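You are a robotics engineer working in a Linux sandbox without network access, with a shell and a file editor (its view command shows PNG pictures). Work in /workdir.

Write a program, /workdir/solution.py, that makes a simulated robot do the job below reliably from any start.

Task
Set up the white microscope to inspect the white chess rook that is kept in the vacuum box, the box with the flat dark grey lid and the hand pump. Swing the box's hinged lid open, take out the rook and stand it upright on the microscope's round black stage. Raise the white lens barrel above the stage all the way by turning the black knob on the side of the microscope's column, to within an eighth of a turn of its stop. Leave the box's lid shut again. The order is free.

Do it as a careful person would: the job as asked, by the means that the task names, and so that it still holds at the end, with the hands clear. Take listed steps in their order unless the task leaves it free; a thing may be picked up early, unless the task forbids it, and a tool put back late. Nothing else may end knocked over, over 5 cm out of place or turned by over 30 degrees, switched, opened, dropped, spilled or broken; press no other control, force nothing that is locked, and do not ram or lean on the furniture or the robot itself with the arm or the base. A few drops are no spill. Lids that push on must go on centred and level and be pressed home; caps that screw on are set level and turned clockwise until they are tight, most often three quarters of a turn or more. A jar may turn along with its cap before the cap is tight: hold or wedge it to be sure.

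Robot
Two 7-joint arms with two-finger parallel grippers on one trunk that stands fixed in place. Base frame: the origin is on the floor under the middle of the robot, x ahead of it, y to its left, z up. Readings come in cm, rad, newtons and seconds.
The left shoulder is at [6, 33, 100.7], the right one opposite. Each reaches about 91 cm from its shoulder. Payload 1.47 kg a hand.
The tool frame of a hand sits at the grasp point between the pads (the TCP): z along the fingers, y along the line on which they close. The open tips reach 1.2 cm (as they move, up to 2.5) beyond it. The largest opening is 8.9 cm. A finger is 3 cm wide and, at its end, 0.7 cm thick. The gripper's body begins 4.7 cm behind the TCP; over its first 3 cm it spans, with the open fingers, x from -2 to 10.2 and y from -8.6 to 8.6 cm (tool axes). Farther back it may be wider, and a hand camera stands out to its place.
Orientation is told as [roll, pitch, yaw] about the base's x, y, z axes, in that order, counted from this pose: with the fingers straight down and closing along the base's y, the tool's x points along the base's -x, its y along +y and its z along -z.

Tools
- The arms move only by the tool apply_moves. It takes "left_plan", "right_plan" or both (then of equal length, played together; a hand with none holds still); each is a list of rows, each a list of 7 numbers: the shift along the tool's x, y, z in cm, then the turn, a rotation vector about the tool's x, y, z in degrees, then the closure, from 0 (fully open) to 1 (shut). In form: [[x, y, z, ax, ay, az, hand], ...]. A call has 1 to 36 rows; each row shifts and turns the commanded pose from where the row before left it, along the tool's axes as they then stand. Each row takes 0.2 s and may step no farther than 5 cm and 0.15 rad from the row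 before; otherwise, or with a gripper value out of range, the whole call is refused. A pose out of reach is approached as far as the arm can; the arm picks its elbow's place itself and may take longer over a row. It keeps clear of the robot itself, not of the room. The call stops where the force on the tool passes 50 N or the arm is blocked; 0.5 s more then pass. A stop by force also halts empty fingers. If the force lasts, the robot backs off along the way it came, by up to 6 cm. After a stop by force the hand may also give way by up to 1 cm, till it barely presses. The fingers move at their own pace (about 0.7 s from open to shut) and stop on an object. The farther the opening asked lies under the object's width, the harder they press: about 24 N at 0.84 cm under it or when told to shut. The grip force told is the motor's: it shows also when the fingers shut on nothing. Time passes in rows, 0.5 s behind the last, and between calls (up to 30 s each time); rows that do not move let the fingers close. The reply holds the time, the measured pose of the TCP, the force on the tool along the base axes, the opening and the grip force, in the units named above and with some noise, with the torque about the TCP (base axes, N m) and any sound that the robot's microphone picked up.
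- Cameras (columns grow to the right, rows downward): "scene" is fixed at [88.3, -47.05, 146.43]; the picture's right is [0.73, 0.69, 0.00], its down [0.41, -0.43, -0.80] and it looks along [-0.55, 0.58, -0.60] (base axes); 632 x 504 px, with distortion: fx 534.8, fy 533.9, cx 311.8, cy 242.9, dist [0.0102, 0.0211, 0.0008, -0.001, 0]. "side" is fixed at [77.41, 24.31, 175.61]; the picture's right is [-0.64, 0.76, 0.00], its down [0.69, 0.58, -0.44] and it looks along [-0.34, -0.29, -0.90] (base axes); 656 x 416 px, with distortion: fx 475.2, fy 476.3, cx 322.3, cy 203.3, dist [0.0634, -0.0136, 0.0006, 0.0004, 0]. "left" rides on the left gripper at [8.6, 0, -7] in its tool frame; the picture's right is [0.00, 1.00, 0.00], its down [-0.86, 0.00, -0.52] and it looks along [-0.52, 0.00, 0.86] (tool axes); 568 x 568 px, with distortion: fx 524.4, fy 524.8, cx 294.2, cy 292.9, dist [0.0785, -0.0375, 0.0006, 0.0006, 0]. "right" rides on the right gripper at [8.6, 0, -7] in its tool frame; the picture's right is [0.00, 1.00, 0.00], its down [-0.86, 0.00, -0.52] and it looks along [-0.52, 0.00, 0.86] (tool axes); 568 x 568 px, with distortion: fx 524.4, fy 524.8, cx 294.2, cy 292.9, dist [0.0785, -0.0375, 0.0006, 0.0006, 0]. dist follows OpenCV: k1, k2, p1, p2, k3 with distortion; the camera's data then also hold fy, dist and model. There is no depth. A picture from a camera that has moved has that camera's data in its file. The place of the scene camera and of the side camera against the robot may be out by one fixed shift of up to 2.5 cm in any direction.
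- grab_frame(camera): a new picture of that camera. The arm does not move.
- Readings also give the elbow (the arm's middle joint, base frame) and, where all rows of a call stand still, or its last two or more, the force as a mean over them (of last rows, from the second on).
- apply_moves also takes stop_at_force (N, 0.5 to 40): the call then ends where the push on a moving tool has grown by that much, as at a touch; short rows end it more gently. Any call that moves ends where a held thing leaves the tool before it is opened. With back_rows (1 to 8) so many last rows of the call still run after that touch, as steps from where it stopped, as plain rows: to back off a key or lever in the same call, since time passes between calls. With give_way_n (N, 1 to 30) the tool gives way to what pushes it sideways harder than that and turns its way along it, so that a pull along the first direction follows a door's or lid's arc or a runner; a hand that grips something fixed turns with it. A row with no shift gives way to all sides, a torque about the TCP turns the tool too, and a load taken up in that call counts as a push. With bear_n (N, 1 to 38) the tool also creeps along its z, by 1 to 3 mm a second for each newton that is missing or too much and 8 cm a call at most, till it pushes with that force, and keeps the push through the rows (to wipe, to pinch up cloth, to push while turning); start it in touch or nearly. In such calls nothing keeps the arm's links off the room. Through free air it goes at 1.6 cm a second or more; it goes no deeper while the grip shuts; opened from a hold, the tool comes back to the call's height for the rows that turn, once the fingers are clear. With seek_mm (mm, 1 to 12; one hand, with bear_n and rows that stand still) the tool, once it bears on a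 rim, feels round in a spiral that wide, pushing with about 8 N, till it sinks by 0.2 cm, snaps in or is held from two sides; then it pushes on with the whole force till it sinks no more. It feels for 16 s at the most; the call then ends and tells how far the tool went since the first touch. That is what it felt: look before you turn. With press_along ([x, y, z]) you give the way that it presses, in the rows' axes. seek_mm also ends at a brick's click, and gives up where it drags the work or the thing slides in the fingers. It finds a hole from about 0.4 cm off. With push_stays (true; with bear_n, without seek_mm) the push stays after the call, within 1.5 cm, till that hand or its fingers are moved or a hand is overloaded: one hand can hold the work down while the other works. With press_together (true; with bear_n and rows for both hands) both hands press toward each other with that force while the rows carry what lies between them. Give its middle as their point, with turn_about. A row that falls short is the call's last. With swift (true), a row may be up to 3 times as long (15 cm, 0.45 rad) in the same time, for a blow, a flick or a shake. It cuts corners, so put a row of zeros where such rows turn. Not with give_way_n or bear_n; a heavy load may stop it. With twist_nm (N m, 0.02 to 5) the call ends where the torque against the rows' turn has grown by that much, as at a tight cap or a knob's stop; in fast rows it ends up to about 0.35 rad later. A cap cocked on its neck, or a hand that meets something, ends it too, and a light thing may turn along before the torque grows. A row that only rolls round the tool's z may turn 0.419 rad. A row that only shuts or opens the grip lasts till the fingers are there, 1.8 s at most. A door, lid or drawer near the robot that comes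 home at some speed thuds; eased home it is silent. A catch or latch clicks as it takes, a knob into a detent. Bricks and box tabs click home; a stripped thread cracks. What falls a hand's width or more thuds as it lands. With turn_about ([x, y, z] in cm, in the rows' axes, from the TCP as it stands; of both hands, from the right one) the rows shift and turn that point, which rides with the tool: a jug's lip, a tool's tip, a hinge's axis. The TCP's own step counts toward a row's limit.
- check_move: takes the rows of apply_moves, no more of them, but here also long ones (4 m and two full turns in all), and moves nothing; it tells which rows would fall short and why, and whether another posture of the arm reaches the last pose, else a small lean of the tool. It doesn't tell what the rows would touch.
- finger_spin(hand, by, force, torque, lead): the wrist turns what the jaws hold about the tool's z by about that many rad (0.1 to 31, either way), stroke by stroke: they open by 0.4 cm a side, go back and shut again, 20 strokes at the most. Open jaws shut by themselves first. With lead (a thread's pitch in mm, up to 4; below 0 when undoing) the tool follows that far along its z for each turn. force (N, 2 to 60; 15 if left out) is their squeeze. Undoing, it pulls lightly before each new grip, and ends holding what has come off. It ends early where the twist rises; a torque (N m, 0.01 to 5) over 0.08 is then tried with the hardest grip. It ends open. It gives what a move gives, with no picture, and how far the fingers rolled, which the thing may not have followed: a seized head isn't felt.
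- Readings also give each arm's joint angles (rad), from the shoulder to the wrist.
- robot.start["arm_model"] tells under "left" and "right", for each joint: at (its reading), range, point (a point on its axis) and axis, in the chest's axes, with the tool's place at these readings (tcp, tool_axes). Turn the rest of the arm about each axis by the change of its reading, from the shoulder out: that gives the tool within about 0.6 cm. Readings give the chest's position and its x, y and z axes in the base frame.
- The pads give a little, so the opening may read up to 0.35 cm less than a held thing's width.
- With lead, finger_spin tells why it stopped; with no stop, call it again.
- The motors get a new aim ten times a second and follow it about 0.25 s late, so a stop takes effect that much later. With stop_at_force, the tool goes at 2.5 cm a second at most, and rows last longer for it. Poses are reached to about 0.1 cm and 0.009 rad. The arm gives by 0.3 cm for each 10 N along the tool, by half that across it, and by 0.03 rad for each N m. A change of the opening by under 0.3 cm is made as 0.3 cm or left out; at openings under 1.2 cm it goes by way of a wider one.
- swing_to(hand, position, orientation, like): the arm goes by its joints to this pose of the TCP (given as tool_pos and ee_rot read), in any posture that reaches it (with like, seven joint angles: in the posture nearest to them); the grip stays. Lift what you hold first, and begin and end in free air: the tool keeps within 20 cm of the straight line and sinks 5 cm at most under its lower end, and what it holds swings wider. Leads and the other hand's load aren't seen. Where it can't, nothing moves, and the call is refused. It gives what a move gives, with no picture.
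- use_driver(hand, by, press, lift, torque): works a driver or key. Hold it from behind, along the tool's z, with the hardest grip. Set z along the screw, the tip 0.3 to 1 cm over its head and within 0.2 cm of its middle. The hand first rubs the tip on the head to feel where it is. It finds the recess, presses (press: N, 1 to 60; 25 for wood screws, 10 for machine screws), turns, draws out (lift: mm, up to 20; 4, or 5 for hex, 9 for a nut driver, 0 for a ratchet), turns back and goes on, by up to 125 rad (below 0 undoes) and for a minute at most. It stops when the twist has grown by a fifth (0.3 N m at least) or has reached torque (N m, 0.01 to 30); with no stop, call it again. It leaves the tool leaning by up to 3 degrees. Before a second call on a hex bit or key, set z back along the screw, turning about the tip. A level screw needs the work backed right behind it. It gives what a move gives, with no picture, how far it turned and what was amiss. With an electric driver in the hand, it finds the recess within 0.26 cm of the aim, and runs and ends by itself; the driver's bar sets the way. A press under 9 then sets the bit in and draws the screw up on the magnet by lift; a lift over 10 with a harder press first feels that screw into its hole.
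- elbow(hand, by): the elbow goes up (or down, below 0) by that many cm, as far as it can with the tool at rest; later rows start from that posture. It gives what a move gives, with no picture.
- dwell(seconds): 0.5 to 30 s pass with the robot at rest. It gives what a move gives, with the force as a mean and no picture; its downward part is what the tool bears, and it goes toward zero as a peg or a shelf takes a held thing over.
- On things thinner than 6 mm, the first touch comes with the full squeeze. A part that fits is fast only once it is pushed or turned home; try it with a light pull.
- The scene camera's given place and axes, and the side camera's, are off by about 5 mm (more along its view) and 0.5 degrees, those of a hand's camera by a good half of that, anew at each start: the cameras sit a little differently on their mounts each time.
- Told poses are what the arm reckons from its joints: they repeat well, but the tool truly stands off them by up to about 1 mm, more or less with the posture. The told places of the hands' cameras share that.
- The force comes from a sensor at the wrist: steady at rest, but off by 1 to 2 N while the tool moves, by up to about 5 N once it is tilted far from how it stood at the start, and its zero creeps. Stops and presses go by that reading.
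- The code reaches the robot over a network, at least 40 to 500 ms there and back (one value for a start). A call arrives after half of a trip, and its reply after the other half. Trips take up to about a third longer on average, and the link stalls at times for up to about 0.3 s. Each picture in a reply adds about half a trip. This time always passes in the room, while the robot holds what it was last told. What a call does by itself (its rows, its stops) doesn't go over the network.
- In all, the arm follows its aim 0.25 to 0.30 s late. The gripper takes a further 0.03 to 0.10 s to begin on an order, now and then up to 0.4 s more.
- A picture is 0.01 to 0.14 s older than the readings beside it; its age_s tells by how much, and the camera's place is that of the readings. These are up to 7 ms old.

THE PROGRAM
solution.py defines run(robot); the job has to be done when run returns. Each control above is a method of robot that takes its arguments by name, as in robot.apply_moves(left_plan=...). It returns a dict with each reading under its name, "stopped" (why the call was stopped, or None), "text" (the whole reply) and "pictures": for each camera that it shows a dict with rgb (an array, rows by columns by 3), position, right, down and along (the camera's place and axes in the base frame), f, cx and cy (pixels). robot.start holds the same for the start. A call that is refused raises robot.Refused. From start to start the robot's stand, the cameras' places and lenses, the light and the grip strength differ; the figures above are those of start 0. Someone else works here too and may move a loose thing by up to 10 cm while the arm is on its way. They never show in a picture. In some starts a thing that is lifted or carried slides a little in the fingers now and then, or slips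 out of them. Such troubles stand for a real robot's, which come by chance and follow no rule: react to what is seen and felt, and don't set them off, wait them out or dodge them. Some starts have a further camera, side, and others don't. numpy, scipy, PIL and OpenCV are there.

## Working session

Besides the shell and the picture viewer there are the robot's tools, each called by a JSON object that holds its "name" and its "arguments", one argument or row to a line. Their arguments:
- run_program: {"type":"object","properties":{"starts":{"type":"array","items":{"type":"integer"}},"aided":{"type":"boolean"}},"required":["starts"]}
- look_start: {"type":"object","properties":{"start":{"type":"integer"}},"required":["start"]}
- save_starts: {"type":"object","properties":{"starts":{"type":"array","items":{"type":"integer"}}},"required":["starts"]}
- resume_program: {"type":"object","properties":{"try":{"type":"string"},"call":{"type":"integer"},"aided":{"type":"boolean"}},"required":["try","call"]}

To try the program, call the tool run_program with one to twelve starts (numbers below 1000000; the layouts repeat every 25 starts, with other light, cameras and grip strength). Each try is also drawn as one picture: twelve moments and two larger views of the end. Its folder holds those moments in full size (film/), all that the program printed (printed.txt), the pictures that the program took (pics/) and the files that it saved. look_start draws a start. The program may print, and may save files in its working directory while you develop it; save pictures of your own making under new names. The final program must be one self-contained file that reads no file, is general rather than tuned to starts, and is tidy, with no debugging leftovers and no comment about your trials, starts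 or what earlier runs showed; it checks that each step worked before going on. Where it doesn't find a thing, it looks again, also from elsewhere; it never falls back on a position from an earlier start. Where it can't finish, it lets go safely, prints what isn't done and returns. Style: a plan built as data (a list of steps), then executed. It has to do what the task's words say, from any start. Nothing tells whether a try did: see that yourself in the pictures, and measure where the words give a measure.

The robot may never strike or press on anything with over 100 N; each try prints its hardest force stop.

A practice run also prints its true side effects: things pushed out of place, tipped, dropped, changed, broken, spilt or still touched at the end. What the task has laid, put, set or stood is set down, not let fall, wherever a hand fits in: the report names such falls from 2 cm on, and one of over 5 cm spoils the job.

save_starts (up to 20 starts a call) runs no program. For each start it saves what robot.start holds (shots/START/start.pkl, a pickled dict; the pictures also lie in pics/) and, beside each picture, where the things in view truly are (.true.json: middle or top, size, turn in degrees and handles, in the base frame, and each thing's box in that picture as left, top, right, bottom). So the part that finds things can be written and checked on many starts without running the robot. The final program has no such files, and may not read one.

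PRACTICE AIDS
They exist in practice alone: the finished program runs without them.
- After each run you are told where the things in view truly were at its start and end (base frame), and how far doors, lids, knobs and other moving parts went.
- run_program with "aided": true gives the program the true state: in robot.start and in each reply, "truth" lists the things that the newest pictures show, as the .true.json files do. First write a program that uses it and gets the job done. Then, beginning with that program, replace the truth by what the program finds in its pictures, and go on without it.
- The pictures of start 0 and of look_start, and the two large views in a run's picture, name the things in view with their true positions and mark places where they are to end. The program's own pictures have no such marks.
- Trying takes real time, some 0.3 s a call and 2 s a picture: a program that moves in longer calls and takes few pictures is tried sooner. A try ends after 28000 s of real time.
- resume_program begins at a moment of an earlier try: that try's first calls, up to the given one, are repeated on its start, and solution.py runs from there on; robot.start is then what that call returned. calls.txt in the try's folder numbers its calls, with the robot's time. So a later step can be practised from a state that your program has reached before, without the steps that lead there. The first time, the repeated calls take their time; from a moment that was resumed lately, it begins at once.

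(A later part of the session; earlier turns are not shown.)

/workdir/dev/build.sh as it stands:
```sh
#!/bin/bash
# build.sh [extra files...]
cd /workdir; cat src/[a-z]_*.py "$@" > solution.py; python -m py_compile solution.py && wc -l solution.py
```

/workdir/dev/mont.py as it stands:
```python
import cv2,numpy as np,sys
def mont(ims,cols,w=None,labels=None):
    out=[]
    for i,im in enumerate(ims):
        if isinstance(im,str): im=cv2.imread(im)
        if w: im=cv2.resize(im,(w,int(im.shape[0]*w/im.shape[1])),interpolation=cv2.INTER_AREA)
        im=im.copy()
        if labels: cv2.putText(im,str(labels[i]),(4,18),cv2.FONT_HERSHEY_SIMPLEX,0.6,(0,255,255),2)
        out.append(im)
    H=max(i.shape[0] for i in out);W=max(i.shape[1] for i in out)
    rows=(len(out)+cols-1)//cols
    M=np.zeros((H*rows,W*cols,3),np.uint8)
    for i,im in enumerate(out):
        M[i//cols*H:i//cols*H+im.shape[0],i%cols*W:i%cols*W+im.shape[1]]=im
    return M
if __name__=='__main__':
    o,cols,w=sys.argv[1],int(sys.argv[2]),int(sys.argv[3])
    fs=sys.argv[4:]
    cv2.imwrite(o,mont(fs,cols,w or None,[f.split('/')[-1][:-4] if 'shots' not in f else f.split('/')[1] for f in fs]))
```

```bash
cd /workdir; sed -n 290,545p src/e_*.py
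```

```text
            hand.grip(LID_GAP)
            if hand.feel(*arc[1:]):
                reached = np.argmin([gap(hand.pose, pose) for pose in arc])
                hand.feel(*arc[reached::-1])
                raise Setback("the lid met resistance")
            self.box = self.box.with_joint(max(goal, 0))
        finally:
            hand.grip(lid_opening(self.box.state[4]))
            hand.feel(hand.pose @ shift(z=-6.5))
        self.look_at_box()

    def open_lid(self):
        self.swing_lid(LID_OPEN)

    def shut_lid(self):
        self.swing_lid(LID_SHUT)

    # -- finding the rook

    def rook_in(self, view, around, radius=13):
        """The rook, in any attitude, at a place or at one of the light blobs within a radius of it."""
        eye, places = view.pose[:3, 3], [around]
        for blob in light_blobs(view, (*around[:2], self.microscope.position[2] + 3), radius)[:8]:
            places.append(eye + (blob - eye) * (self.support(blob) + 2.3 - eye[2]) / (blob[2] - eye[2]))
        attitudes = [(Rook.HEIGHT / 2, 0, 0)] + [(Rook.RADIUS, heading, 90) for heading in range(0, 360, 24)]
        return best_rook([Rook([*place[:2], self.support(place) + height, heading, lean])
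                          for place in places for height, heading, lean in attitudes], view, self.fixtures())

    def note_rook(self, rook):
        if rook:
            if self.rook_last_at is None or np.linalg.norm(rook.position - self.rook_last_at) > 1.2:
                self.bumps = []
            self.rook_last_at = rook.position
        self.rook = rook
        self.rook_flank_free = bool(rook and self.options(flank_grasps(rook), 5.5))

    def look_for_rook(self, place, span, radius):
        """Look at a place from this far, from above or else from a side that nothing hides."""
        place = np.array([*place[:2], self.support(place) + 2.5])
        for rise, side in [(75, 190), (60, 180), (60, 270), (42, 270), (42, 215)]:
            eye = place + span * (turn("z", side) @ turn("y", -rise))[:3, 0]
            sight = np.linspace(place, eye, 40)
            if all(distance(part, sight).min() > 1.2 for part in self.fixtures() if part.opaque):
                looks = looks_from_above(eye, place)
                if self.options(looks, FULL_OPENING):
                    return self.rook_in(self.look(looks), place, radius)
        return None

    def find_rook(self):
        """Search outward from where the rook was last.  Outside the box it takes two looks to be sure of it."""
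        first = self.box.position if self.rook_last_at is None else self.rook_last_at
        others = ([self.box.at(x, y, 0) for x, y in SEARCH_BY_BOX]
                  + [self.microscope.at(x, y, 0) for x, y in SEARCH_BY_MICROSCOPE])
        for place in [first, *sorted(others, key=lambda place: np.linalg.norm(place - first))]:
            rook = self.look_for_rook(place, 42, 22)
            if rook and not self.box.contains(rook.position):
                rook = self.look_for_rook(rook.position, 32, 2)
            if rook:
                return self.note_rook(rook)
        self.look_at_box()
        raise Setback("the rook is not to be seen")

    def rook_stayed(self):
        """Look at the rook again from where the hand is; raise a Setback unless it is as it was."""
        before, seen = self.rook, self.rook_in(self.hand.view(), self.rook.position)
        if seen is None or gap(seen.pose, before.pose) > 1.2 or seen.pose[:3, 2] @ before.pose[:3, 2] < 0.9:
            self.note_rook(seen)
            raise Setback("the rook is not where it was")
        self.rook = seen

    # -- handling the rook

    def take_rook(self, ways, by_flank):
        hand = self.hand
        for strokes, width, opening in ways:
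            options = self.options(strokes, opening)
            if options:
                break
        else:
            self.note_rook(None)
            raise Setback("there is no room for the fingers at the rook")
        planned = self.rook
        stroke = self.go_to(options, opening)
        self.rook_stayed()
        turned = self.rook.state[3] - planned.state[3] if planned.lies else 0
        nudge = shift(*self.rook.position) @ turn("z", turned) @ shift(*-planned.position)
        entry, grasp, lifted = (nudge @ pose for pose in stroke)
        try:
            hand.move(entry)
            if hand.feel(grasp, step=1, stop_at_force=8):
                self.bumps += moved(hand.pose, [drum("bump", (0, side * (opening / 2 + 0.6), finger_tip(opening) + 0.6),
                                                     0.6, 1.2) for side in (-1, 1)])
                raise Setback("something is in the fingers' way")
            hand.grip(0)
            if abs(hand.opening - width) > 0.4:
                raise Setback("the rook is not between the fingers")
        except Setback:
            hand.grip(opening)
            hand.feel(entry)
            self.note_rook(None)
            raise
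        middle, axis = (np.linalg.inv(grasp) @ self.rook.pose)[:3, [3, 2]].T
        aside = (0, 0, 1) if width == Rook.HEIGHT else np.cross((0, 1, 0), axis)
        self.rook, self.hold = None, Hold(pointing(middle, axis, aside), width, min(opening, width + 1.6), by_flank)
        self.bumps = []
        hand.move(lifted, step=1.5)
        self.check_hold()

    def take_from_above(self):
        self.take_rook(top_grasps(self.rook), by_flank=False)

    def take_by_flank(self):
        self.take_rook([(flank_grasps(self.rook), 2 * Rook.RADIUS, 5.5)], by_flank=True)

    def check_hold(self):
        if self.hold and abs(self.hand.opening - self.hold.width) > 0.5:
            raise Setback("the rook has left the fingers")

    def set_rook_down(self, options):
        hand, hold = self.hand, self.hold
        entry, hover, down, _ = self.go_to(options, hold.opening)
        hand.feel(hover, step=1.5, stop_at_force=6)
        self.check_hold()
        if np.linalg.norm((hand.pose - hover)[:2, 3]) > 1:
            hand.feel(entry)
            raise Setback("something is in the rook's way")
        for _ in range(3):
            height = hand.pose[2, 3]
            hand.feel(shift(z=-1) @ down, step=0.3, stop_at_force=3)
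            self.check_hold()
            if hand.pose[2, 3] < down[2, 3] + 0.3 or hand.pose[2, 3] > height - 0.15:
                break
        place = to_base(hand.pose, hold.rook_in_tool[:3, 3])
        hand.grip(hold.opening)
        self.hold, self.rook_last_at = None, place
        hand.move(entry, step=1.5)
        self.note_rook(self.rook_in(hand.view(), place))

    def set_on_bench(self):
        """Stand the rook on a free spot if the hold allows that, else lay it there."""
        hold = self.hold
        for leans, height in ([0], Rook.HEIGHT / 2), ([90, -90], Rook.RADIUS):
            for x, y in BENCH_SPOTS:
                strokes = [stroke for lean in leans
                           for stroke in set_downs(self.microscope.at(x, y, height), lean, hold.rook_in_tool)]
                if options := self.options(strokes, hold.opening):
                    return self.set_rook_down(options)
        raise Setback("there is no free spot on the bench")

    def set_on_stage(self):
        place = self.microscope.at(0, 0, Microscope.STAGE_HEIGHT + Rook.HEIGHT / 2)
        self.set_rook_down(self.options(set_downs(place, 0, self.hold.rook_in_tool), self.hold.opening))

    def look_over(self):
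        self.note_rook(self.rook_in(self.look_at_microscope(), self.rook_last_at))
        self.looked_over = True

    # -- after a setback

    def take_stock(self):
        """If the rook is gone from the fingers, note where it should have landed and get away from there."""
        hand, hold = self.hand, self.hold
        if hold:
            hand.play(np.zeros((3, 6)))
            if abs(hand.opening - hold.width) > 0.5:
                x, y, _ = to_base(hand.pose, hold.rook_in_tool[:3, 3])
                self.hold, self.rook_last_at = None, np.array([x, y, self.support((x, y)) + Rook.RADIUS])
                hand.grip(hold.opening)
                self.back_off()

    def back_off(self):
        """Draw the hand back or up, whichever leaves it more room."""
        here = self.hand.pose
        ways = [[here, shift(z=up) @ here @ shift(z=-back)] for up, back in ((3, 6), (0, 6), (6, 0))]
        rooms = [room(carried(np.array(subdivide(way, 2, 1)[1:]), self.balls(self.hand.opening)),
                      self.balls(self.hand.opening)[:, 3], self.obstacles()).min() for way in ways]
        self.hand.feel(ways[np.argmax(np.minimum(rooms, TRAVEL_ROOM))][1], stop_at_force=8)

    # -- what holds so far

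    def barrel_is_up(self):
        return self.microscope.state[4] > Microscope.FULL_RISE - 0.25

    def lid_is_open(self):
        return self.box.state[4] > 85

    def lid_is_shut(self):
        return self.box.state[4] < 1.5

    def rook_is_accessible(self):
        return self.lid_is_open() or (self.rook_last_at is not None and not self.box.contains(self.rook_last_at))

    def rook_is_on_stage(self):
        return bool(self.rook and self.rook.stands and np.hypot(*(self.rook.position - self.microscope.position)[:2])
                    < Microscope.STAGE_RADIUS - Rook.RADIUS - 0.7)

    def shortfalls(self):
        results = {"the barrel is not raised": self.microscope and self.barrel_is_up(),
                   "the rook is not on the stage": self.rook_is_on_stage(),
                   "the lid is not shut": self.box and self.lid_is_shut()}
        return [text for text, holds in results.items() if not holds] or ["the result is unchecked"]


# ---------------------------------------------------------------- the plan

Step = namedtuple("Step", "goal action done tries")

PLAN = [
    Step("find the microscope and the box", Job.survey, lambda job: job.microscope and job.box, 2),
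    Step("check the hand camera", Job.check_camera, lambda job: job.camera_checked, 3),
    Step("raise the barrel", Job.raise_barrel, Job.barrel_is_up, 4),
    Step("open the lid", Job.open_lid, Job.rook_is_accessible, 4),
    Step("find the rook", Job.find_rook, lambda job: job.rook or job.hold, 10),
    Step("take the rook from above", Job.take_from_above,
         lambda job: job.hold or job.rook_flank_free or job.rook_is_on_stage(), 10),
    Step("set the rook on the bench", Job.set_on_bench, lambda job: not job.hold or job.hold.by_flank, 8),
    Step("take the rook by its flank", Job.take_by_flank, lambda job: job.hold or job.rook_is_on_stage(), 10),
    Step("stand the rook on the stage", Job.set_on_stage, Job.rook_is_on_stage, 8),
    Step("shut the lid", Job.shut_lid, Job.lid_is_shut, 4),
    Step("look the result over", Job.look_over, lambda job: job.looked_over, 4),
]

GIVING_UP = [
    Step("put the rook down", Job.set_on_bench, lambda job: not job.hold, 3),
    Step("shut the lid", Job.shut_lid, lambda job: not job.box or job.lid_is_shut(), 2),
]


def execute(job, plan):
    """Work on the first step whose goal does not hold, until all hold or one has used up its tries."""
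    tries = {step: step.tries for step in plan}
    while step := next((step for step in plan if not step.done(job)), None):
        if tries[step] == 0:
            print(f"Giving up: cannot {step.goal}.")
            return False
        tries[step] -= 1
        job.looked_over = False
        try:
            step.action(job)
        except (Setback, job.robot.Refused) as setback:
            print(f"Could not {step.goal}: {setback}.")
            job.take_stock()
    return True


def run(robot):
    job = Job(robot)
    if execute(job, PLAN):
        print("Done: the barrel is up, the rook stands on the stage and the lid is shut.")
    else:
        execute(job, GIVING_UP)
        print("Not done:", "; ".join(job.shortfalls()))
```

```bash
cd /workdir; cat dev/devlog.py dev/pt.py dev/vt.py dev/summ.py; ls runs | tail -30
```

```text
# ======== development wrapper (never part of the final file) ========
import pickle, time
np.set_printoptions(suppress=True, precision=2, linewidth=220)
_T={}; _n=[0]; _J=[None]
def _tru(truth):
    T={t['name']:t for t in truth or []}; _T.update(T); out={}
    if 'microscope stage' in T:
        s=T['microscope stage']; rise=3.6-_T['microscope head']['now'] if 'microscope head' in _T else 0
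        out['mic']=np.array([*s['top'][:2],74,s['yaw']+90,rise])
    if 'vacuum box lid' in T:
        l=T['vacuum box lid']; yaw=np.degrees(np.arctan2(-l['axis'][0],l['axis'][1])); a=l['now']
        h=to_base(turn('z',yaw)@shift(12,0,10.4)@turn('y',a),[-25.6,0,.4])
        out['box']=np.array([*(np.array(l['handles'][0])-h)[:2],74,yaw,a])
    if 'resin rook' in T:
        t=T['resin rook']; out['rook']=np.array([*t['centre'],t['yaw'],t['tilt']])
    return out
_last={}
def _log(*a): open('moves.txt','a').write(' '.join(map(str,a))+'\n')
_view=Hand.view
def view(self):
    r=self.robot.grab_frame(camera=self.side); picture=r['pictures'][self.side]
    _last.update(_tru(r.get('truth'))); _n[0]+=1; j=_J[0]
    pickle.dump(dict(self.readings,pictures={self.side:picture},truth=r.get('truth'),seat=self.camera_seat,known={k:getattr(j,k).state for k in('microscope','box','rook') if getattr(j,k)},hold=j.hold and j.hold.rook_in_tool),open('v%02d.pkl'%_n[0],'wb'))
    v=View(picture,self.pose,self.opening); v.pose=v.pose@self.camera_seat
    return v
Hand.view=view
_follow=Job.follow
def follow(self,thing,view,doubt,settings=()):
    f=_follow(self,thing,view,doubt,settings); k='mic' if isinstance(f,Microscope) else 'box'
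    _log('   v%02d'%_n[0],k,'agree %.2f'%agreement(f,view),('err %s'%(f.state-_last[k])) if k in _last else f.state); return f
Job.follow=follow
_rook_in=Job.rook_in
def rook_in(self,view,*a):
    f=_rook_in(self,view,*a)
    _log('   v%02d'%_n[0],'rook',f and '%s score %.2f %.2f'%(f.state,slide(f,view,self.fixtures())[0],agreement(f,view,self.fixtures())),'true',_last.get('rook','')); return f
Job.rook_in=rook_in
def _note(self,what):
    r=self.readings; j=_J[0]; _last.update(_tru(r.get('truth')))
    rm=j.arm.room(j.hand.posture[None],j.balls(j.hand.opening)[-12:],j.obstacles())[0] if j.microscope and j.box else 9
    ex=[l for l in r['text'].split('\n') if 'sound' in l or 'heard' in l]
    line='%s t%.0f p%s w%.2f F%s q%s armroom %.1f %s %s'%(what,r['time_s'],self.pose[:3,3],self.opening,self.reading('ft_force'),self.posture,rm,(r['stopped'] or '')[:90],ex or '')
    if j.hold and r.get('truth') and any(t['name']=='resin rook' for t in r['truth']): line+=' inhand %s tilt %s'%(to_own(self.pose,_last['rook'][:3])-j.hold.rook_in_tool[:3,3],_last['rook'][4])
    open('moves.txt','a').write(line+'\n')
    if ex or (r['stopped'] and not any(w in r['stopped'] for w in('grown','grew','as was asked'))): print('     ',line[:200])
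_play=Hand.play
def play(self,steps,**stops):
    s=_play(self,steps,**stops); _note(self,'play%d %s'%(len(steps),stops or '')); return s
Hand.play=play
_swing=Hand.swing
def swing(self,pose,posture):
    try: _swing(self,pose,posture)
    finally: _note(self,'swing dq%.2f'%np.abs(self.posture-posture).max())
Hand.swing=swing
def _wrap(step):
    def action(job):
        _J[0]=job; t=time.process_time(); open('moves.txt','a').write('>> '+step.goal+'\n')
        try: step.action(job)
        finally: open('moves.txt','a').write('cpu %.1f\n'%(time.process_time()-t))
    return step._replace(action=action)
PLAN=[_wrap(s) for s in PLAN]
GIVING_UP=[_wrap(s) for s in GIVING_UP]
import sys,glob,os,pickle,time
for f in sorted(glob.glob('/workdir/src/[a-z]_*.py')): exec(compile(open(f).read(),f,'exec'))
np.set_printoptions(suppress=True,precision=2,linewidth=200)
class R0:
    def __init__(s,i=0): s.start=pickle.load(open(f'/workdir/shots/{i}/start.pkl','rb'))
def mkjob(dx=0,dy=0,lid=0,rise=0):
    j=Job(R0()); j.microscope=Microscope([52.5+dx,30+dy,74,0,rise]); j.box=VacuumBox([64+dx,-17.5+dy,74,0,lid]); return j
def why(j,stroke,opening,spare=()):
    balls=j.balls(opening); obs=j.obstacles(spare); P=np.array(subdivide(stroke,2,.2)); C=carried(P,balls)
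    r=sorted((float((distance(p,C)-balls[:,3]).min()),p.name,balls[np.unravel_index((distance(p,C)-balls[:,3]).argmin(),C.shape[:2])[1]].round(1).tolist()) for p in obs); print(' hand',[(round(a,2),b,c) for a,b,c in r[:3]])
    seeds=[(0.6, 0.6, 0, 1.5, twist, 1.0, roll) for twist in (-1.8, 0, 1.8) for roll in (-2, 0, 2)]
    q,able=j.arm.inverse(stroke[0],np.array(seeds,float),30,easing=.3); way=[q]; a0=able.copy()
    for pose in subdivide(stroke,3,.2)[1:]:
        q,re=j.arm.inverse(pose,q,3); able&=re; way.append(q)
    for t,a,b in zip(np.stack(way,1),a0,able):
        r=sorted((round(float(j.arm.room(t,balls[-1:],[p]).min()),1),p.name) for p in obs)[:2]
        print('  ',t[0],t[-1],a,b,r,'wrist',j.arm.forward(t[:1])[1][0,5])
class Refused(Exception): pass
class Fake:
    Refused=Refused
    def __init__(s,i=0):
        s.start=R0(i).start; s.r=dict(s.start); s.arm=Arm(s.start); s.stopw=0; s.n=0; s.verbose=False
    def put(s,T,q):
        s.r=dict(s.r); s.r['right_tool_pos']=T[:3,3]; s.r['right_ee_rot']=roll_pitch_yaw(T); s.r['right_joint angles']=q; s.r['stopped']=None; s.n+=1; return s.r
    def swing_to(s,hand,position,orientation,like):
        T=pose_of(position,Rotation.from_euler('xyz',orientation).as_matrix()@FINGERS_DOWN)
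        if s.verbose: print('     swing',T[:3,3],np.array(like))
        return s.put(T,np.array(like))
    def apply_moves(s,left_plan=None,right_plan=None,**kw):
        if left_plan: s.r=dict(s.r,left_tool_pos=PARKING); return s.r
        T=pose_of(s.r['right_tool_pos'],Rotation.from_euler('xyz',s.r['right_ee_rot']).as_matrix()@FINGERS_DOWN); q=np.array([s.r['right_joint angles']])
        for row in right_plan:
            assert np.linalg.norm(row[:3])<5 and np.linalg.norm(row[3:6])<8.59
            T=T@small_motion(np.array(row[:6])); q,ok=s.arm.inverse(T,q,4)
            if not ok[0]: print('     UNREACH',T[:3,3],q)
        w=8.9*(1-row[6]); s.r['right_gripper_width']=w if w>0.1 else s.stopw
        if 'stop_at_force' in kw and kw['stop_at_force']==3: T=shift(z=1)@T
        r=s.put(T,q[0])
        if 'twist_nm' in kw: r['stopped']='twist'
        return r
def dry(dx=0,dy=0,rook=None,only_rook=False,verbose=False,i=0):
    robot=Fake(i); robot.verbose=verbose; W={}
    W['rook']=Rook([64+dx,-17.5+dy,78.2,0,0]) if rook is None else Rook(np.add(rook,[dx,dy,0,0,0]))
    class J(Job0):
        def __init__(s,r):
            Job0.__init__(s,r); s.microscope=Microscope([52.5+dx,30+dy,74,0,3.6*only_rook]); s.box=VacuumBox([64+dx,-17.5+dy,74,0,99*only_rook]); s.hand.view=lambda *a:None; W['job']=s
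        def follow(s,thing,*a): return thing
        def check_camera(s):
            if not only_rook:
                for n in range(3): s.look(s.microscope_looks(n))
            s.camera_checked=True
        def rook_in(s,view,places): return W['rook']
        def raise_barrel(s): robot.stopw=3.9; Job0.raise_barrel(s)
        def take_rook(s,kinds,by_flank):
            g=s.hand.grip
            def grip(o):
                if o==0: robot.stopw=5.2 if s.hand.asked==7 else 3.1
                g(o)
            s.hand.grip=grip
            try: Job0.take_rook(s,kinds,by_flank)
            finally: del s.hand.grip
        def set_rook_down(s,options):
            if options:
                T=options[0][0][2]@s.hold.rook_in_tool; a=T[:3,2]
                W['rook']=Rook([*T[:3,3],0,0] if a[2]>.9 else [*T[:3,3],np.degrees(np.arctan2(a[1],a[0])),90])
            Job0.set_rook_down(s,options)
    global Job,PLAN
    P0=PLAN; log=[]
    def wrap(st):
        def act(job):
            t=time.time(); n=robot.n
            try: getattr(job,st.action.__name__)()
            finally:
                log.append(st.action.__name__)
                if verbose: print('>>',st.goal,'%.1fs'%(time.time()-t),robot.n-n,'calls')
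        return st._replace(action=act)
    PLAN=[wrap(s) for s in P0]; Job=J
    try: run(robot)
    finally: PLAN=P0; Job=Job0
    return log
Job0=Job
import sys,glob,os,pickle
sys.path.insert(0,'/workdir/dev')
for f in sorted(glob.glob('/workdir/src/[abc]_*.py')): exec(compile(open(f).read(),f,'exec'))
from mont import mont
np.set_printoptions(suppress=True,precision=2,linewidth=200)
def ld(f): return pickle.load(open(f,'rb'))
def toolpose(r,h='right'): return pose_of(r[h+'_tool_pos'],Rotation.from_euler('xyz',r[h+'_ee_rot']).as_matrix()@np.diag([-1.,1,-1]))
def mkview(r,h='right'): return View(r['pictures'][h],toolpose(r,h),r[h+'_gripper_width'])
def tru(r):
    T={t['name']:t for t in r['truth']}; out={}
    if 'microscope stage' in T:
        s=T['microscope stage']; rise=3.6-T['microscope head']['now'] if 'microscope head' in T else (300-T['microscope focus knob']['now'])*.012
        out['mic']=Microscope([*s['top'][:2],74,s['yaw']+90,rise])
    if 'vacuum box lid' in T:
        l=T['vacuum box lid']; yaw=np.degrees(np.arctan2(-l['axis'][0],l['axis'][1])); a=l['now']
        h=to_base(turn('z',yaw)@shift(12,0,10.4)@turn('y',a),[-25.6,0,.4])
        out['box']=VacuumBox([*(np.array(l['handles'][0])-h)[:2],74,yaw,a])
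    if 'resin rook' in T:
        t=T['resin rook']; out['rook']=Rook([*t['centre'],t['yaw'],t['tilt']])
    return out
def draw(view,things,others=(),s=1.,sp=6):
    im=(255*np.clip(view.image[...,::-1],0,1)**.7).astype(np.uint8); im[view.free==0]//=2
    im=cv2.resize(im,None,fx=s,fy=s,interpolation=cv2.INTER_CUBIC)
    for t in things:
        L=outline(t,view,others); off,cl=nearest_edges(t,view,L,4)
        for p,o,c in zip(view.project(L.points)[0],off,cl):
            q=(p+.5)*s-.5; col=(0,255,0) if c>.5 and abs(o)<1.2 else (0,200,255) if c>.5 else (0,0,255)
            cv2.circle(im,tuple(int(v*16) for v in q),16,col,-1,cv2.LINE_AA,4)
    return im
def st(i):
    import json
    r=ld(f'/workdir/shots/{i}/start.pkl'); T={}
    for f in glob.glob(f'/workdir/shots/{i}/pics/*.true.json'):
        for t in json.load(open(f))['things']: T.setdefault(t['name'],t)
    r['truth']=list(T.values()); return r
def rv(run,n):
    r=ld(glob.glob(f'/workdir/runs/{run}*/v{n:02d}.pkl')[0]); h=list(r['pictures'])[0]; v=mkview(r,h); v.pose=v.pose@r['seat']; return r,v
import sys,glob,re,numpy as np
for d in sorted(sum((glob.glob(f'/workdir/runs/{a}*') for a in sys.argv[1:]),[])):
    try: L=open(d+'/moves.txt').read().split('\n')
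    except: continue
    ag={'mic':[],'box':[]}; er={'mic':[],'box':[]}; rk=[]; ih=[]; rm=[]; cpu=0
    for l in L:
        m=re.match(r'\s+v(\d+) (mic|box) agree ([\d.]+)( err \[(.*)\])?',l)
        if m:
            ag[m[2]].append(float(m[3]))
            if m[5] and int(m[1])>5: er[m[2]].append(np.array(m[5].split(),float))
        m=re.match(r'\s+v(\d+) rook (None|\[(.*)\] score ([\d.]+) ([\d.]+)) true ?(\[(.*)\])?',l)
        if m:
            if m[2]=='None': rk.append('v%s:None'%m[1])
            else:
                a=np.array(m[3].split(),float); e=np.linalg.norm(a[:3]-np.array(m[7].split(),float)[:3]) if m[7] else -1
                rk.append('%s/%s%s%s'%(m[4][1:],m[5][1:],'L'*int(a[4]>0),'(e%.1f)'%e if e>.25 else ''))
        m=re.search(r'inhand \[(.*)\] tilt ([\d.]+)',l)
        if m: ih.append([*np.array(m[1].split(),float),float(m[2])])
        m=re.search(r'armroom ([-\d.]+)',l)
        if m: rm.append(float(m[1]))
        if l.startswith('cpu'): cpu+=float(l[4:])
    f=lambda a:np.abs(a).max(0).round(1).tolist() if len(a) else ''
    print(d.split('/')[-1],'mic',min(ag['mic'],default=0),f(er['mic']),'box',min(ag['box'],default=0),f(er['box']),'inhand',f(ih),'cpu %.0f'%cpu); print('    rook',' '.join(rk))
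005_start0
005_start1
006_start0
007_start2
007_start3
008_start0
009_start0
010_start0
010_start2
011_start0
012_start1
012_start18
012_start2
012_start3
013_start4
013_start5
013_start6
013_start7
013_start8
013_start9
014_start8
015_start10
015_start11
015_start12
015_start13
015_start14
015_start15
015_start16
015_start17
016_start11
```

```bash
cd /workdir; cp -r src /tmp/src_bak2; dev/build.sh dev/devlog.py
```

```text
1315 solution.py
```

{"name": "run_program", "arguments": {
  "starts": [16,19,20],
  "aided": true
}}

```text
start 16: the program ran to its end; ended at 368 s after 182 calls; force stops 0; side effects: none; picture: runs/017_start16/film.png
truly, at the start (base frame, cm): vacuum box lid middle [63.8, -27.5, 84.7], turned to -0.0 degrees (shut 0.0, open 100.0); resin rook middle [64.0, -27.5, 78.2], turned -90.0 degrees; microscope stage top [52.5, 20.0, 77.0], turned -90.0 degrees; microscope focus knob middle [63.0, 15.3, 89.0], turned to 300.0 degrees (shut 0.0, open 300.0)
truly, at the end (base frame, cm): vacuum box lid middle [63.8, -27.5, 84.7], turned to -0.0 degrees (shut 0.0, open 100.0); resin rook middle [52.7, 19.6, 79.6], turned -141.0 degrees; microscope stage top [52.5, 20.0, 77.0], turned -90.0 degrees; microscope focus knob middle [63.1, 15.3, 89.0], turned to 2.9 degrees (shut 0.0, open 300.0); microscope head middle [54.3, 20.0, 92.2], slid to 0.04 (shut 0.0, open 3.7); microscope middle [54.0, 20.0, 92.7], turned -90.0 degrees; microscope cord middle [70.4, 10.9, 74.9]; microscope power switch middle [45.0, 12.8, 78.3], turned to -24.0 degrees (shut -24.0, open 24.0); microscope plug middle [80.0, 12.0, 75.3], turned -90.0 degrees; insert press power switch middle [88.4, -7.8, 79.5], turned to -24.0 degrees (shut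 -24.0, open 24.0); white test lead middle [70.1, 27.4, 74.3]; insert press handle middle [95.3, -1.0, 95.7], slid to -0.0 (shut 0.0, open 6.2); green test lead middle [77.1, 27.4, 74.3]; vacuum box middle [64.0, -31.0, 80.5], turned -90.0 degrees; insert press middle [96.0, -1.0, 88.5], turned -90.0 degrees; white lead first plug middle [72.2, 39.8, 74.6], turned 0.0 degrees
truly, parts that move: vacuum box lid turns from 0 (shut) to 100 (open) degrees: -0 at the start, -0 to 100 on the way, -0 at the end; microscope focus knob turns from 0 (shut) to 300 (open) degrees: 300 at the start, 2.8 to 300 on the way, 2.9 at the end; microscope head slides from 0 (shut) to 37 (open) mm: 36 at the start, 0.3 to 36 on the way, 0.4 at the end; microscope power switch turns from -24 (shut) to 24 (open) degrees: -24 at the start, -24 to -24 on the way, -24 at the end; insert press power switch turns from -24 (shut) to 24 (open) degrees: -24 at the start, -24 to -24 on the way, -24 at the end; insert press handle slides from 0 (shut) to 62 (open) mm: -0 at the start, -0 to -0 on the way, -0 at the end; white lead first plug latch tab turns from 0 (shut) to 7 (open) degrees: -0 at the start, -0 to -0 on the way, -0 at the end; white lead second plug latch tab turns from 0 (shut) to 7 (open) degrees: -0 at the start, -0 to -0 on the way, -0 at the end
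Could not take the rook by its flank: the rook is not between the fingers.
      swing dq0.03 t222 p[50.48 10.25 85.55] w0.00 F[-0.4  0.9  0.6] q[ 1.03  0.6   0.07  1.95 -1.79  1.17  2.54] armroom 4.6 stopped (right hand): the held thing left the tool; the commanded pose is now th
Could not stand the rook on the stage: the hand did not get where it should (stopped (right hand): the held thing left the tool; the commanded pose is now the measured one).
Done: the barrel is up, the rook stands on the stage and the lid is shut.

start 19: the program ran to its end; ended at 232 s after 118 calls; force stops 0; side effects: none; picture: runs/017_start19/film.png
truly, at the start (base frame, cm): vacuum box lid middle [58.8, -27.5, 84.7], turned to -0.0 degrees (shut 0.0, open 100.0); resin rook middle [59.0, -27.5, 78.2], turned -90.0 degrees; microscope stage top [47.5, 20.0, 77.0], turned -90.0 degrees; microscope focus knob middle [58.0, 15.3, 89.0], turned to 300.0 degrees (shut 0.0, open 300.0); microscope head middle [49.2, 20.0, 88.6], slid to 3.6 (shut 0.0, open 3.7)
truly, at the end (base frame, cm): vacuum box lid middle [58.8, -27.5, 84.7], turned to -0.0 degrees (shut 0.0, open 100.0); resin rook middle [47.6, 20.1, 79.6], turned -33.0 degrees; microscope stage top [47.5, 20.0, 77.0], turned -90.0 degrees; microscope focus knob middle [58.0, 15.3, 89.0], turned to 3.5 degrees (shut 0.0, open 300.0); microscope head middle [49.2, 20.0, 92.2], slid to 0.04 (shut 0.0, open 3.7); microscope middle [49.0, 20.0, 92.7], turned -90.0 degrees; microscope power switch middle [39.9, 12.8, 78.3], turned to -24.0 degrees (shut -24.0, open 24.0); microscope cord middle [65.4, 10.8, 74.9]; microscope plug middle [75.0, 12.0, 75.3], turned -90.0 degrees; insert press power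 switch middle [83.4, -7.8, 79.5], turned to -24.0 degrees (shut -24.0, open 24.0); white test lead middle [65.1, 27.4, 74.3]; insert press handle middle [90.3, -1.0, 95.7], slid to -0.0 (shut 0.0, open 6.2); green test lead middle [72.1, 27.4, 74.3]; vacuum box middle [59.0, -31.0, 80.5], turned -90.0 degrees; insert press middle [91.0, -1.0, 88.5], turned -90.0 degrees; white lead first plug middle [67.2, 39.8, 74.6], turned 0.0 degrees
truly, parts that move: vacuum box lid turns from 0 (shut) to 100 (open) degrees: -0 at the start, -0 to 100 on the way, -0 at the end; microscope focus knob turns from 0 (shut) to 300 (open) degrees: 300 at the start, 3.5 to 300 on the way, 3.5 at the end; microscope head slides from 0 (shut) to 37 (open) mm: 36 at the start, 0.4 to 36 on the way, 0.4 at the end; microscope power switch turns from -24 (shut) to 24 (open) degrees: -24 at the start, -24 to -24 on the way, -24 at the end; insert press power switch turns from -24 (shut) to 24 (open) degrees: -24 at the start, -24 to -24 on the way, -24 at the end; insert press handle slides from 0 (shut) to 62 (open) mm: -0 at the start, -0 to -0 on the way, -0 at the end; white lead first plug latch tab turns from 0 (shut) to 7 (open) degrees: -0 at the start, -0 to -0 on the way, -0 at the end; green lead first plug latch tab turns from 0 (shut) to 7 (open) degrees: -0 at the start, -0 to -0 on the way, -0 at the end
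Done: the barrel is up, the rook stands on the stage and the lid is shut.

start 20: the program ran to its end; ended at 259 s after 118 calls; force stops 0; side effects: none; picture: runs/017_start20/film.png
truly, at the start (base frame, cm): vacuum box lid middle [58.8, -27.5, 84.7], turned to -0.0 degrees (shut 0.0, open 100.0); resin rook middle [59.0, -27.5, 78.2], turned -90.0 degrees; microscope stage top [47.5, 20.0, 77.0], turned -90.0 degrees; microscope focus knob middle [58.0, 15.3, 89.0], turned to 300.0 degrees (shut 0.0, open 300.0); microscope head middle [49.2, 20.0, 88.6], slid to 3.6 (shut 0.0, open 3.7); microscope middle [49.0, 20.0, 92.7], turned -90.0 degrees; microscope power switch middle [39.9, 12.8, 78.3], turned to -24.0 degrees (shut -24.0, open 24.0)
truly, at the end (base frame, cm): vacuum box lid middle [58.8, -27.5, 84.7], turned to -0.0 degrees (shut 0.0, open 100.0); resin rook middle [47.7, 20.0, 79.6], turned -24.0 degrees; microscope stage top [47.5, 20.0, 77.0], turned -90.0 degrees; microscope focus knob middle [58.0, 15.3, 89.0], turned to 1.9 degrees (shut 0.0, open 300.0); microscope head middle [49.2, 20.0, 92.2], slid to 0.02 (shut 0.0, open 3.7); microscope middle [49.0, 20.0, 92.7], turned -90.0 degrees; microscope power switch middle [39.9, 12.8, 78.3], turned to -24.0 degrees (shut -24.0, open 24.0); microscope cord middle [65.4, 10.8, 74.9]; microscope plug middle [75.0, 12.0, 75.3], turned -90.0 degrees; insert press power switch middle [83.4, -7.8, 79.5], turned to -24.0 degrees (shut -24.0, open 24.0); white test lead middle [65.1, 27.4, 74.3]; insert press handle middle [90.3, -1.0, 95.7], slid to -0.0 (shut 0.0, open 6.2); green test lead middle [72.1, 27.4, 74.3]; vacuum box middle [59.0, -31.0, 80.5], turned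 -90.0 degrees; insert press middle [91.0, -1.0, 88.5], turned -90.0 degrees; white lead first plug middle [67.2, 39.8, 74.6], turned 0.0 degrees
truly, parts that move: vacuum box lid turns from 0 (shut) to 100 (open) degrees: -0 at the start, -0 to 98.6 on the way, -0 at the end; microscope focus knob turns from 0 (shut) to 300 (open) degrees: 300 at the start, 1.8 to 300 on the way, 1.9 at the end; microscope head slides from 0 (shut) to 37 (open) mm: 36 at the start, 0.2 to 36 on the way, 0.2 at the end; microscope power switch turns from -24 (shut) to 24 (open) degrees: -24 at the start, -24 to -24 on the way, -24 at the end; insert press power switch turns from -24 (shut) to 24 (open) degrees: -24 at the start, -24 to -24 on the way, -24 at the end; insert press handle slides from 0 (shut) to 62 (open) mm: -0 at the start, -0 to -0 on the way, -0 at the end; white lead first plug latch tab turns from 0 (shut) to 7 (open) degrees: -0 at the start, -0 to -0 on the way, -0 at the end; green lead first plug latch tab turns from 0 (shut) to 7 (open) degrees: -0 at the start, -0 to -0 on the way, -0 at the end
Done: the barrel is up, the rook stands on the stage and the lid is shut.
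```

```bash
cd /workdir; python dev/summ.py 017; sed -n '/find the rook/,$p' runs/017_start16/moves.txt | cut -c1-190 | grep -v '^swing' | head -120
```

```text
017_start16 mic 0.93 [0.1, 0.2, 0.1, 0.2, 0.0] box 0.78 [0.2, 0.2, 0.1, 0.3, 1.7] inhand [8.9, 4.5, 1.3, 90.0] cpu 58
    rook .00/.84 .93/.88 .91/.82 .92/.92 .00/.83(e0.3) .00/.80 .93/.90 .98/.89L .94/.82L .94/.95L .96/.82 .91/.91 .76/.76 .72/.78
017_start19 mic 0.93 [0.1, 0.0, 0.0, 0.0, 0.1] box 0.81 [0.1, 0.3, 0.0, 0.5, 1.6] inhand [0.0, 0.1, 0.1, 1.0] cpu 33
    rook .99/.83 .93/.88 .83/.83 .93/.93 .80/.86 .73/.74
017_start20 mic 0.93 [0.2, 0.2, 0.1, 0.3, 0.0] box 0.81 [0.2, 0.2, 0.1, 0.4, 1.4] inhand [0.2, 0.1, 0.2, 1.0] cpu 32
    rook .99/.85 .93/.88 .93/.76 .92/.91 .76/.77(e0.3) .73/.73
>> find the rook
   v12 rook [ 64.2  -27.41  78.13   0.     0.  ] score 1.00 0.84 true [ 64.  -27.5  78.2 -90.    0. ]
cpu 3.8
>> take the rook from above
play2  t124 p[ 54.38 -32.07 107.98] w5.48 F[0.1 0.1 0.3] q[ 0.11 -0.3  -0.28  2.23  0.69  0.88 -1.66] armroom 14.3  
   v13 rook [ 64.08 -27.51  78.13   0.     0.  ] score 0.93 0.88 true [ 64.  -27.5  78.2 -90.    0. ]
play1  t131 p[ 64.12 -27.5   87.77] w5.48 F[0.4 0.7 0.3] q[ 0.12  0.46 -0.03  1.68  0.01  1.   -0.96] armroom 6.4  
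play10 {'stop_at_force': 8} t136 p[ 64.18 -27.44  78.69] w5.48 F[0.  0.5 0.4] q[ 0.12  0.6  -0.02  1.75  0.01  0.78 -0.96] armroom 1.5  
play2  t137 p[ 64.16 -27.45  78.73] w3.08 F[0.  0.5 0.5] q[ 0.12  0.6  -0.02  1.75  0.01  0.78 -0.96] armroom 1.5  
play8  t140 p[ 64.12 -27.46  89.75] w3.08 F[0.  0.7 0.4] q[ 0.11  0.45 -0.01  1.65  0.01  1.05 -0.96] armroom 6.7   inhand [-0.13  0.06 -0.05] tilt 0.0
cpu 2.7
>> set the rook on the bench
play5 {'stop_at_force': 6} t150 p[52.64  5.19 79.06] w3.08 F[0.1 0.8 0.4] q[ 0.66  0.66  0.04  1.64 -0.03  0.85 -1.08] armroom 1.5   inhand [-0.1   0.04 -0.04] tilt 0.0
play10 {'stop_at_force': 3} t152 p[52.74  5.17 77.14] w3.08 F[0.4 0.4 1.2] q[ 0.65  0.69  0.04  1.64 -0.03  0.81 -1.07] armroom -0.0 stopped in row 9 (right hand): the force on the tool chan
play2  t154 p[52.73  5.17 77.14] w4.68 F[0.1 0.5 0.8] q[ 0.65  0.69  0.04  1.64 -0.03  0.81 -1.07] armroom -0.0   inhand [-0.08  0.06 -0.06] tilt 0.0
play6  t156 p[52.57  5.01 86.1 ] w4.68 F[0.5 0.8 0.3] q[ 0.64  0.54  0.05  1.61 -0.03  0.99 -1.07] armroom 1.2  
   v14 rook [52.82  5.11 76.53  0.    0.  ] score 0.91 0.82 true [ 52.8   5.1  76.6 -48.    0. ]
cpu 5.6
>> take the rook by its flank
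play2  t167 p[50.12  0.4  82.8 ] w5.48 F[-0.6  0.8  0.6] q[ 0.84  0.43 -0.39  2.42  2.5   1.15 -2.81] armroom 4.5  
   v15 rook [52.83  5.09 76.53  0.    0.  ] score 0.92 0.92 true [ 52.8   5.1  76.6 -48.    0. ]
play1  t171 p[50.12  0.41 82.82] w5.48 F[-0.5  0.5  0.7] q[ 0.84  0.42 -0.39  2.42  2.5   1.14 -2.81] armroom 4.5  
play8 {'stop_at_force': 8} t175 p[52.5   4.54 77.51] w5.48 F[-0.5  0.6  0. ] q[ 0.84  0.66 -0.32  2.22  2.61  1.17 -2.83] armroom 2.1  
play2  t176 p[52.51  4.54 77.51] w0.00 F[-0.5  0.7  0.1] q[ 0.84  0.66 -0.32  2.22  2.61  1.17 -2.83] armroom 2.1  
play2  t178 p[52.51  4.53 77.51] w5.52 F[-0.4  0.8  0.2] q[ 0.84  0.66 -0.32  2.22  2.61  1.17 -2.83] armroom 2.1  
play3  t180 p[50.04  0.41 82.82] w5.52 F[-0.4  0.9  0. ] q[ 0.83  0.42 -0.38  2.42  2.5   1.15 -2.82] armroom 4.5  
cpu 3.5
>> find the rook
play2  t188 p[ 46.54   0.49 107.26] w8.88 F[-0.3  0.8  0.2] q[ 0.73 -0.04 -0.21  1.9   0.51  1.1  -1.83] armroom 16.4  
   v16 rook [57.79  0.25 76.53  0.    0.  ] score 1.00 0.83 true [ 57.6   0.1  76.6 -47.    0. ]
   v17 rook [57.79  0.18 76.53  0.    0.  ] score 1.00 0.80 true [ 57.6   0.1  76.6 -47.    0. ]
cpu 5.5
>> take the rook by its flank
play2  t197 p[52.36 -4.43 97.09] w5.48 F[0.  0.5 0.4] q[ 0.68  0.   -0.23  2.2   0.81  0.6  -1.81] armroom 13.3  
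   v18 rook [57.65  0.16 76.53  0.    0.  ] score 0.93 0.90 true [ 57.6   0.1  76.6 -47.    0. ]
play1  t214 p[52.42  1.54 82.78] w5.48 F[0.1 0.7 0.7] q[ 0.98  0.6   0.01  2.05 -1.74  1.21  2.64] armroom 6.5  
play8 {'stop_at_force': 8} t218 p[57.1   0.3  77.62] w5.48 F[-0.1  0.8  0.9] q[ 0.92  0.78 -0.03  1.92 -1.83  1.16  2.7 ] armroom 2.2  
play2  t219 p[57.07  0.3  77.62] w3.04 F[-0.2  0.6  0.7] q[ 0.92  0.78 -0.03  1.92 -1.83  1.16  2.7 ] armroom 2.1  
play3  t220 p[57.05  0.2  82.05] w3.04 F[-0.2  0.6 -0.1] q[ 0.92  0.66 -0.03  1.97 -1.8   1.15  2.63] armroom 4.4   inhand [-0.    0.05  0.  ] tilt 0.0
cpu 3.3
>> stand the rook on the stage
cpu 0.7
play3  t224 p[50.48 10.19 85.5 ] w0.00 F[-0.3  0.9  0.6] q[ 1.02  0.6   0.07  1.95 -1.79  1.17  2.54] armroom 4.7   inhand [-8.89  4.42  1.01] tilt 90.0
play2  t225 p[50.49 10.19 85.51] w4.68 F[-0.3  1.   0.6] q[ 1.02  0.6   0.07  1.95 -1.79  1.17  2.54] armroom 6.7  
play3 {'stop_at_force': 8} t229 p[44.69 10.72 89.99] w4.68 F[0.3 0.9 0.5] q[ 1.09  0.45  0.13  2.06 -1.68  1.25  2.48] armroom 6.7  
>> find the rook
play2  t234 p[ 39.56   2.59 106.2 ] w8.88 F[0.6 0.8 0.2] q[ 0.96 -0.09  0.16  2.03 -0.8   1.23  2.  ] armroom 8.2  
   v19 rook [ 49.5    5.86  75.48 267.16  90.  ] score 0.98 0.89 true [49.5  5.8 75.6 -3.  90. ]
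   v20 rook [ 49.51   5.85  75.48 267.26  90.  ] score 0.94 0.82 true [49.5  5.8 75.6 -3.  90. ]
cpu 5.0
>> take the rook from above
play2  t243 p[40.42  4.97 96.32] w5.48 F[0.  0.7 0.5] q[ 0.9  -0.06  0.12  2.31 -1.12  0.72  1.87] armroom 11.0  
   v21 rook [ 49.49   5.94  75.48 267.33  90.  ] score 0.94 0.95 true [49.5  5.8 75.6 -3.  90. ]
play1  t254 p[49.3   1.72 85.22] w5.48 F[-0.2  0.9  0.4] q[0.48 0.29 0.1  2.12 0.8  0.55 1.54] armroom 4.4  
play9 {'stop_at_force': 8} t258 p[49.36  4.27 76.91] w5.48 F[0.  0.6 0.5] q[0.52 0.53 0.15 2.05 0.97 0.4  1.37] armroom 2.9  
play2  t259 p[49.39  4.27 76.93] w3.08 F[-1.3  2.   3.2] q[0.51 0.53 0.15 2.05 0.98 0.4  1.36] armroom 2.9  
play8  t262 p[49.35  4.22 87.78] w3.08 F[0.1 1.1 0. ] q[0.57 0.28 0.05 2.07 0.75 0.59 1.64] armroom 7.6   inhand [ 0.09 -0.07 -0.06] tilt 89.0
cpu 3.4
>> set the rook on the bench
play5 {'stop_at_force': 6} t276 p[53.44  4.   79.94] w3.08 F[-0.5  1.3  0.4] q[ 0.22  0.93  0.16  1.39  0.88  1.35 -2.31] armroom 1.6   inhand [ 0.14 -0.04 -0.08] tilt 0.0
play10 {'stop_at_force': 3} t278 p[53.53  4.   78.2 ] w3.08 F[-0.4  1.3  1.1] q[ 0.22  0.97  0.16  1.38  0.88  1.34 -2.32] armroom -0.2 stopped in row 9 (right hand): the force on the tool c
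play2  t280 p[53.55  3.91 78.19] w4.64 F[-0.4  0.9  0.4] q[ 0.22  0.97  0.16  1.37  0.87  1.35 -2.31] armroom -0.1   inhand [0.13 0.02 0.01] tilt 0.0
play6  t282 p[56.45 -0.24 84.23] w4.64 F[-0.2  1.1  0.2] q[ 0.15  0.91  0.15  1.3   0.83  1.49 -2.25] armroom 3.5  
   v22 rook [52.72  5.14 76.53  0.    0.  ] score 0.96 0.82 true [  52.7    5.1   76.6 -151.     0. ]
cpu 4.2
>> take the rook by its flank
play2  t292 p[50.02  0.44 82.82] w5.44 F[0.2 0.6 0.4] q[ 0.85  0.43 -0.39  2.42  2.5   1.15 -2.81] armroom 4.6  
   v23 rook [52.72  5.06 76.53  0.    0.  ] score 0.91 0.91 true [  52.7    5.1   76.6 -151.     0. ]
play1  t296 p[50.05  0.34 82.79] w5.44 F[-0.1  0.8  0.4] q[ 0.85  0.43 -0.39  2.42  2.5   1.15 -2.81] armroom 4.5  
play8 {'stop_at_force': 8} t300 p[52.31  4.66 77.49] w5.44 F[0.1 0.7 1. ] q[ 0.85  0.66 -0.33  2.23  2.61  1.18 -2.82] armroom 2.1  
play2  t301 p[52.37  4.59 77.56] w3.04 F[-0.3  0.7  0.4] q[ 0.84  0.67 -0.33  2.23  2.6   1.18 -2.82] armroom 2.0  
play4  t303 p[52.38  4.56 82.02] w3.04 F[-0.4  0.6  0.2] q[ 0.86  0.53 -0.34  2.27  2.57  1.09 -2.79] armroom 4.3   inhand [ 0.11  0.05 -0.07] tilt 0.0
cpu 3.0
>> stand the rook on the stage
play5 {'stop_at_force': 6} t310 p[52.62 19.63 82.77] w2.96 F[-0.1  0.4  1.1] q[ 0.76  0.78 -0.14  1.74  2.13  1.01 -2.55] armroom 1.3 stopped in row 5 (right hand): the force on the tool cha
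play11 {'stop_at_force': 3} t311 p[52.65 19.66 82.77] w2.96 F[-0.2  0.5  0.8] q[ 0.76  0.78 -0.14  1.74  2.13  1.01 -2.55] armroom 1.2 stopped in row 3 (right hand): the force on the tool ch
play2  t312 p[52.64 19.66 82.76] w4.72 F[-0.3  0.4  0.2] q[ 0.76  0.78 -0.14  1.74  2.13  1.01 -2.55] armroom 1.2   inhand [-2.21  0.04 -0.12] tilt 0.0
play5  t314 p[51.91 13.74 85.04] w4.72 F[-0.1  0.6  0.8] q[ 0.7   0.63 -0.16  1.94  2.06  1.08 -2.56] armroom 4.3  
   v24 rook [52.73 19.64 79.53  0.    0.  ] score 0.76 0.76 true [  52.7   19.6   79.6 -141.     0. ]
cpu 2.9
>> shut the lid
play2  t323 p[ 49.41 -32.64 110.55] w8.88 F[-0.6  0.5  0.3] q[ 0.   -0.4  -0.22  2.2   0.56  1.11 -2.09] armroom 17.0  
   v25 box agree 0.88 err [ 0.11  0.06 -0.07  0.02 -1.06]
play2  t326 p[ 49.42 -32.65 110.56] w5.48 F[-0.6  0.5  0.4] q[ 0.   -0.4  -0.22  2.2   0.56  1.11 -2.09] armroom 17.0  
   v26 box agree 0.80 err [ 0.25  0.22 -0.07 -0.22 -0.68]
play1  t331 p[ 76.82 -27.33 115.39] w5.48 F[0.7 0.8 0.6] q[ 0.11  0.47 -0.02  1.08 -0.06  1.06 -1.45] armroom 13.8  
play5 {'stop_at_force': 8} t334 p[ 80.04 -27.26 109.77] w5.48 F[0.  0.4 0.4] q[ 0.1   0.58 -0.02  1.07 -0.06  0.96 -1.45] armroom 7.2  
play2  t336 p[ 80.04 -27.32 109.79] w3.48 F[0.3 0.4 0.5] q[ 0.1   0.58 -0.02  1.07 -0.06  0.96 -1.45] armroom 7.1  
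play71  t351 p[ 50.28 -26.54  85.78] w3.48 F[0.6 0.5 0.9] q[ 0.18 -0.05  0.08  2.63 -2.07  0.53  0.74] armroom 5.6  
play3  t352 p[ 45.29 -24.91  89.56] w3.48 F[0.6 0.1 0.7] q[ 0.22 -0.33  0.13  2.79 -1.78  0.5   0.52] armroom 11.6  
play2  t357 p[ 46.74 -26.77 109.05] w8.88 F[0.3 0.5 0.4] q[ 0.14 -0.72  0.18  2.63 -0.84  0.61  1.49] armroom 18.5  
   v27 box agree 0.94 err [ 0.14  0.07 -0.07 -0.11 -1.66]
cpu 2.2
>> look the result over
   v28 mic agree 0.95 err [ 0.08  0.11 -0.07  0.17  0.  ]
   v28 rook [52.71 19.68 79.53  0.    0.  ] score 0.72 0.78 true [  52.7   19.6   79.6 -141.     0. ]
cpu 3.8
```

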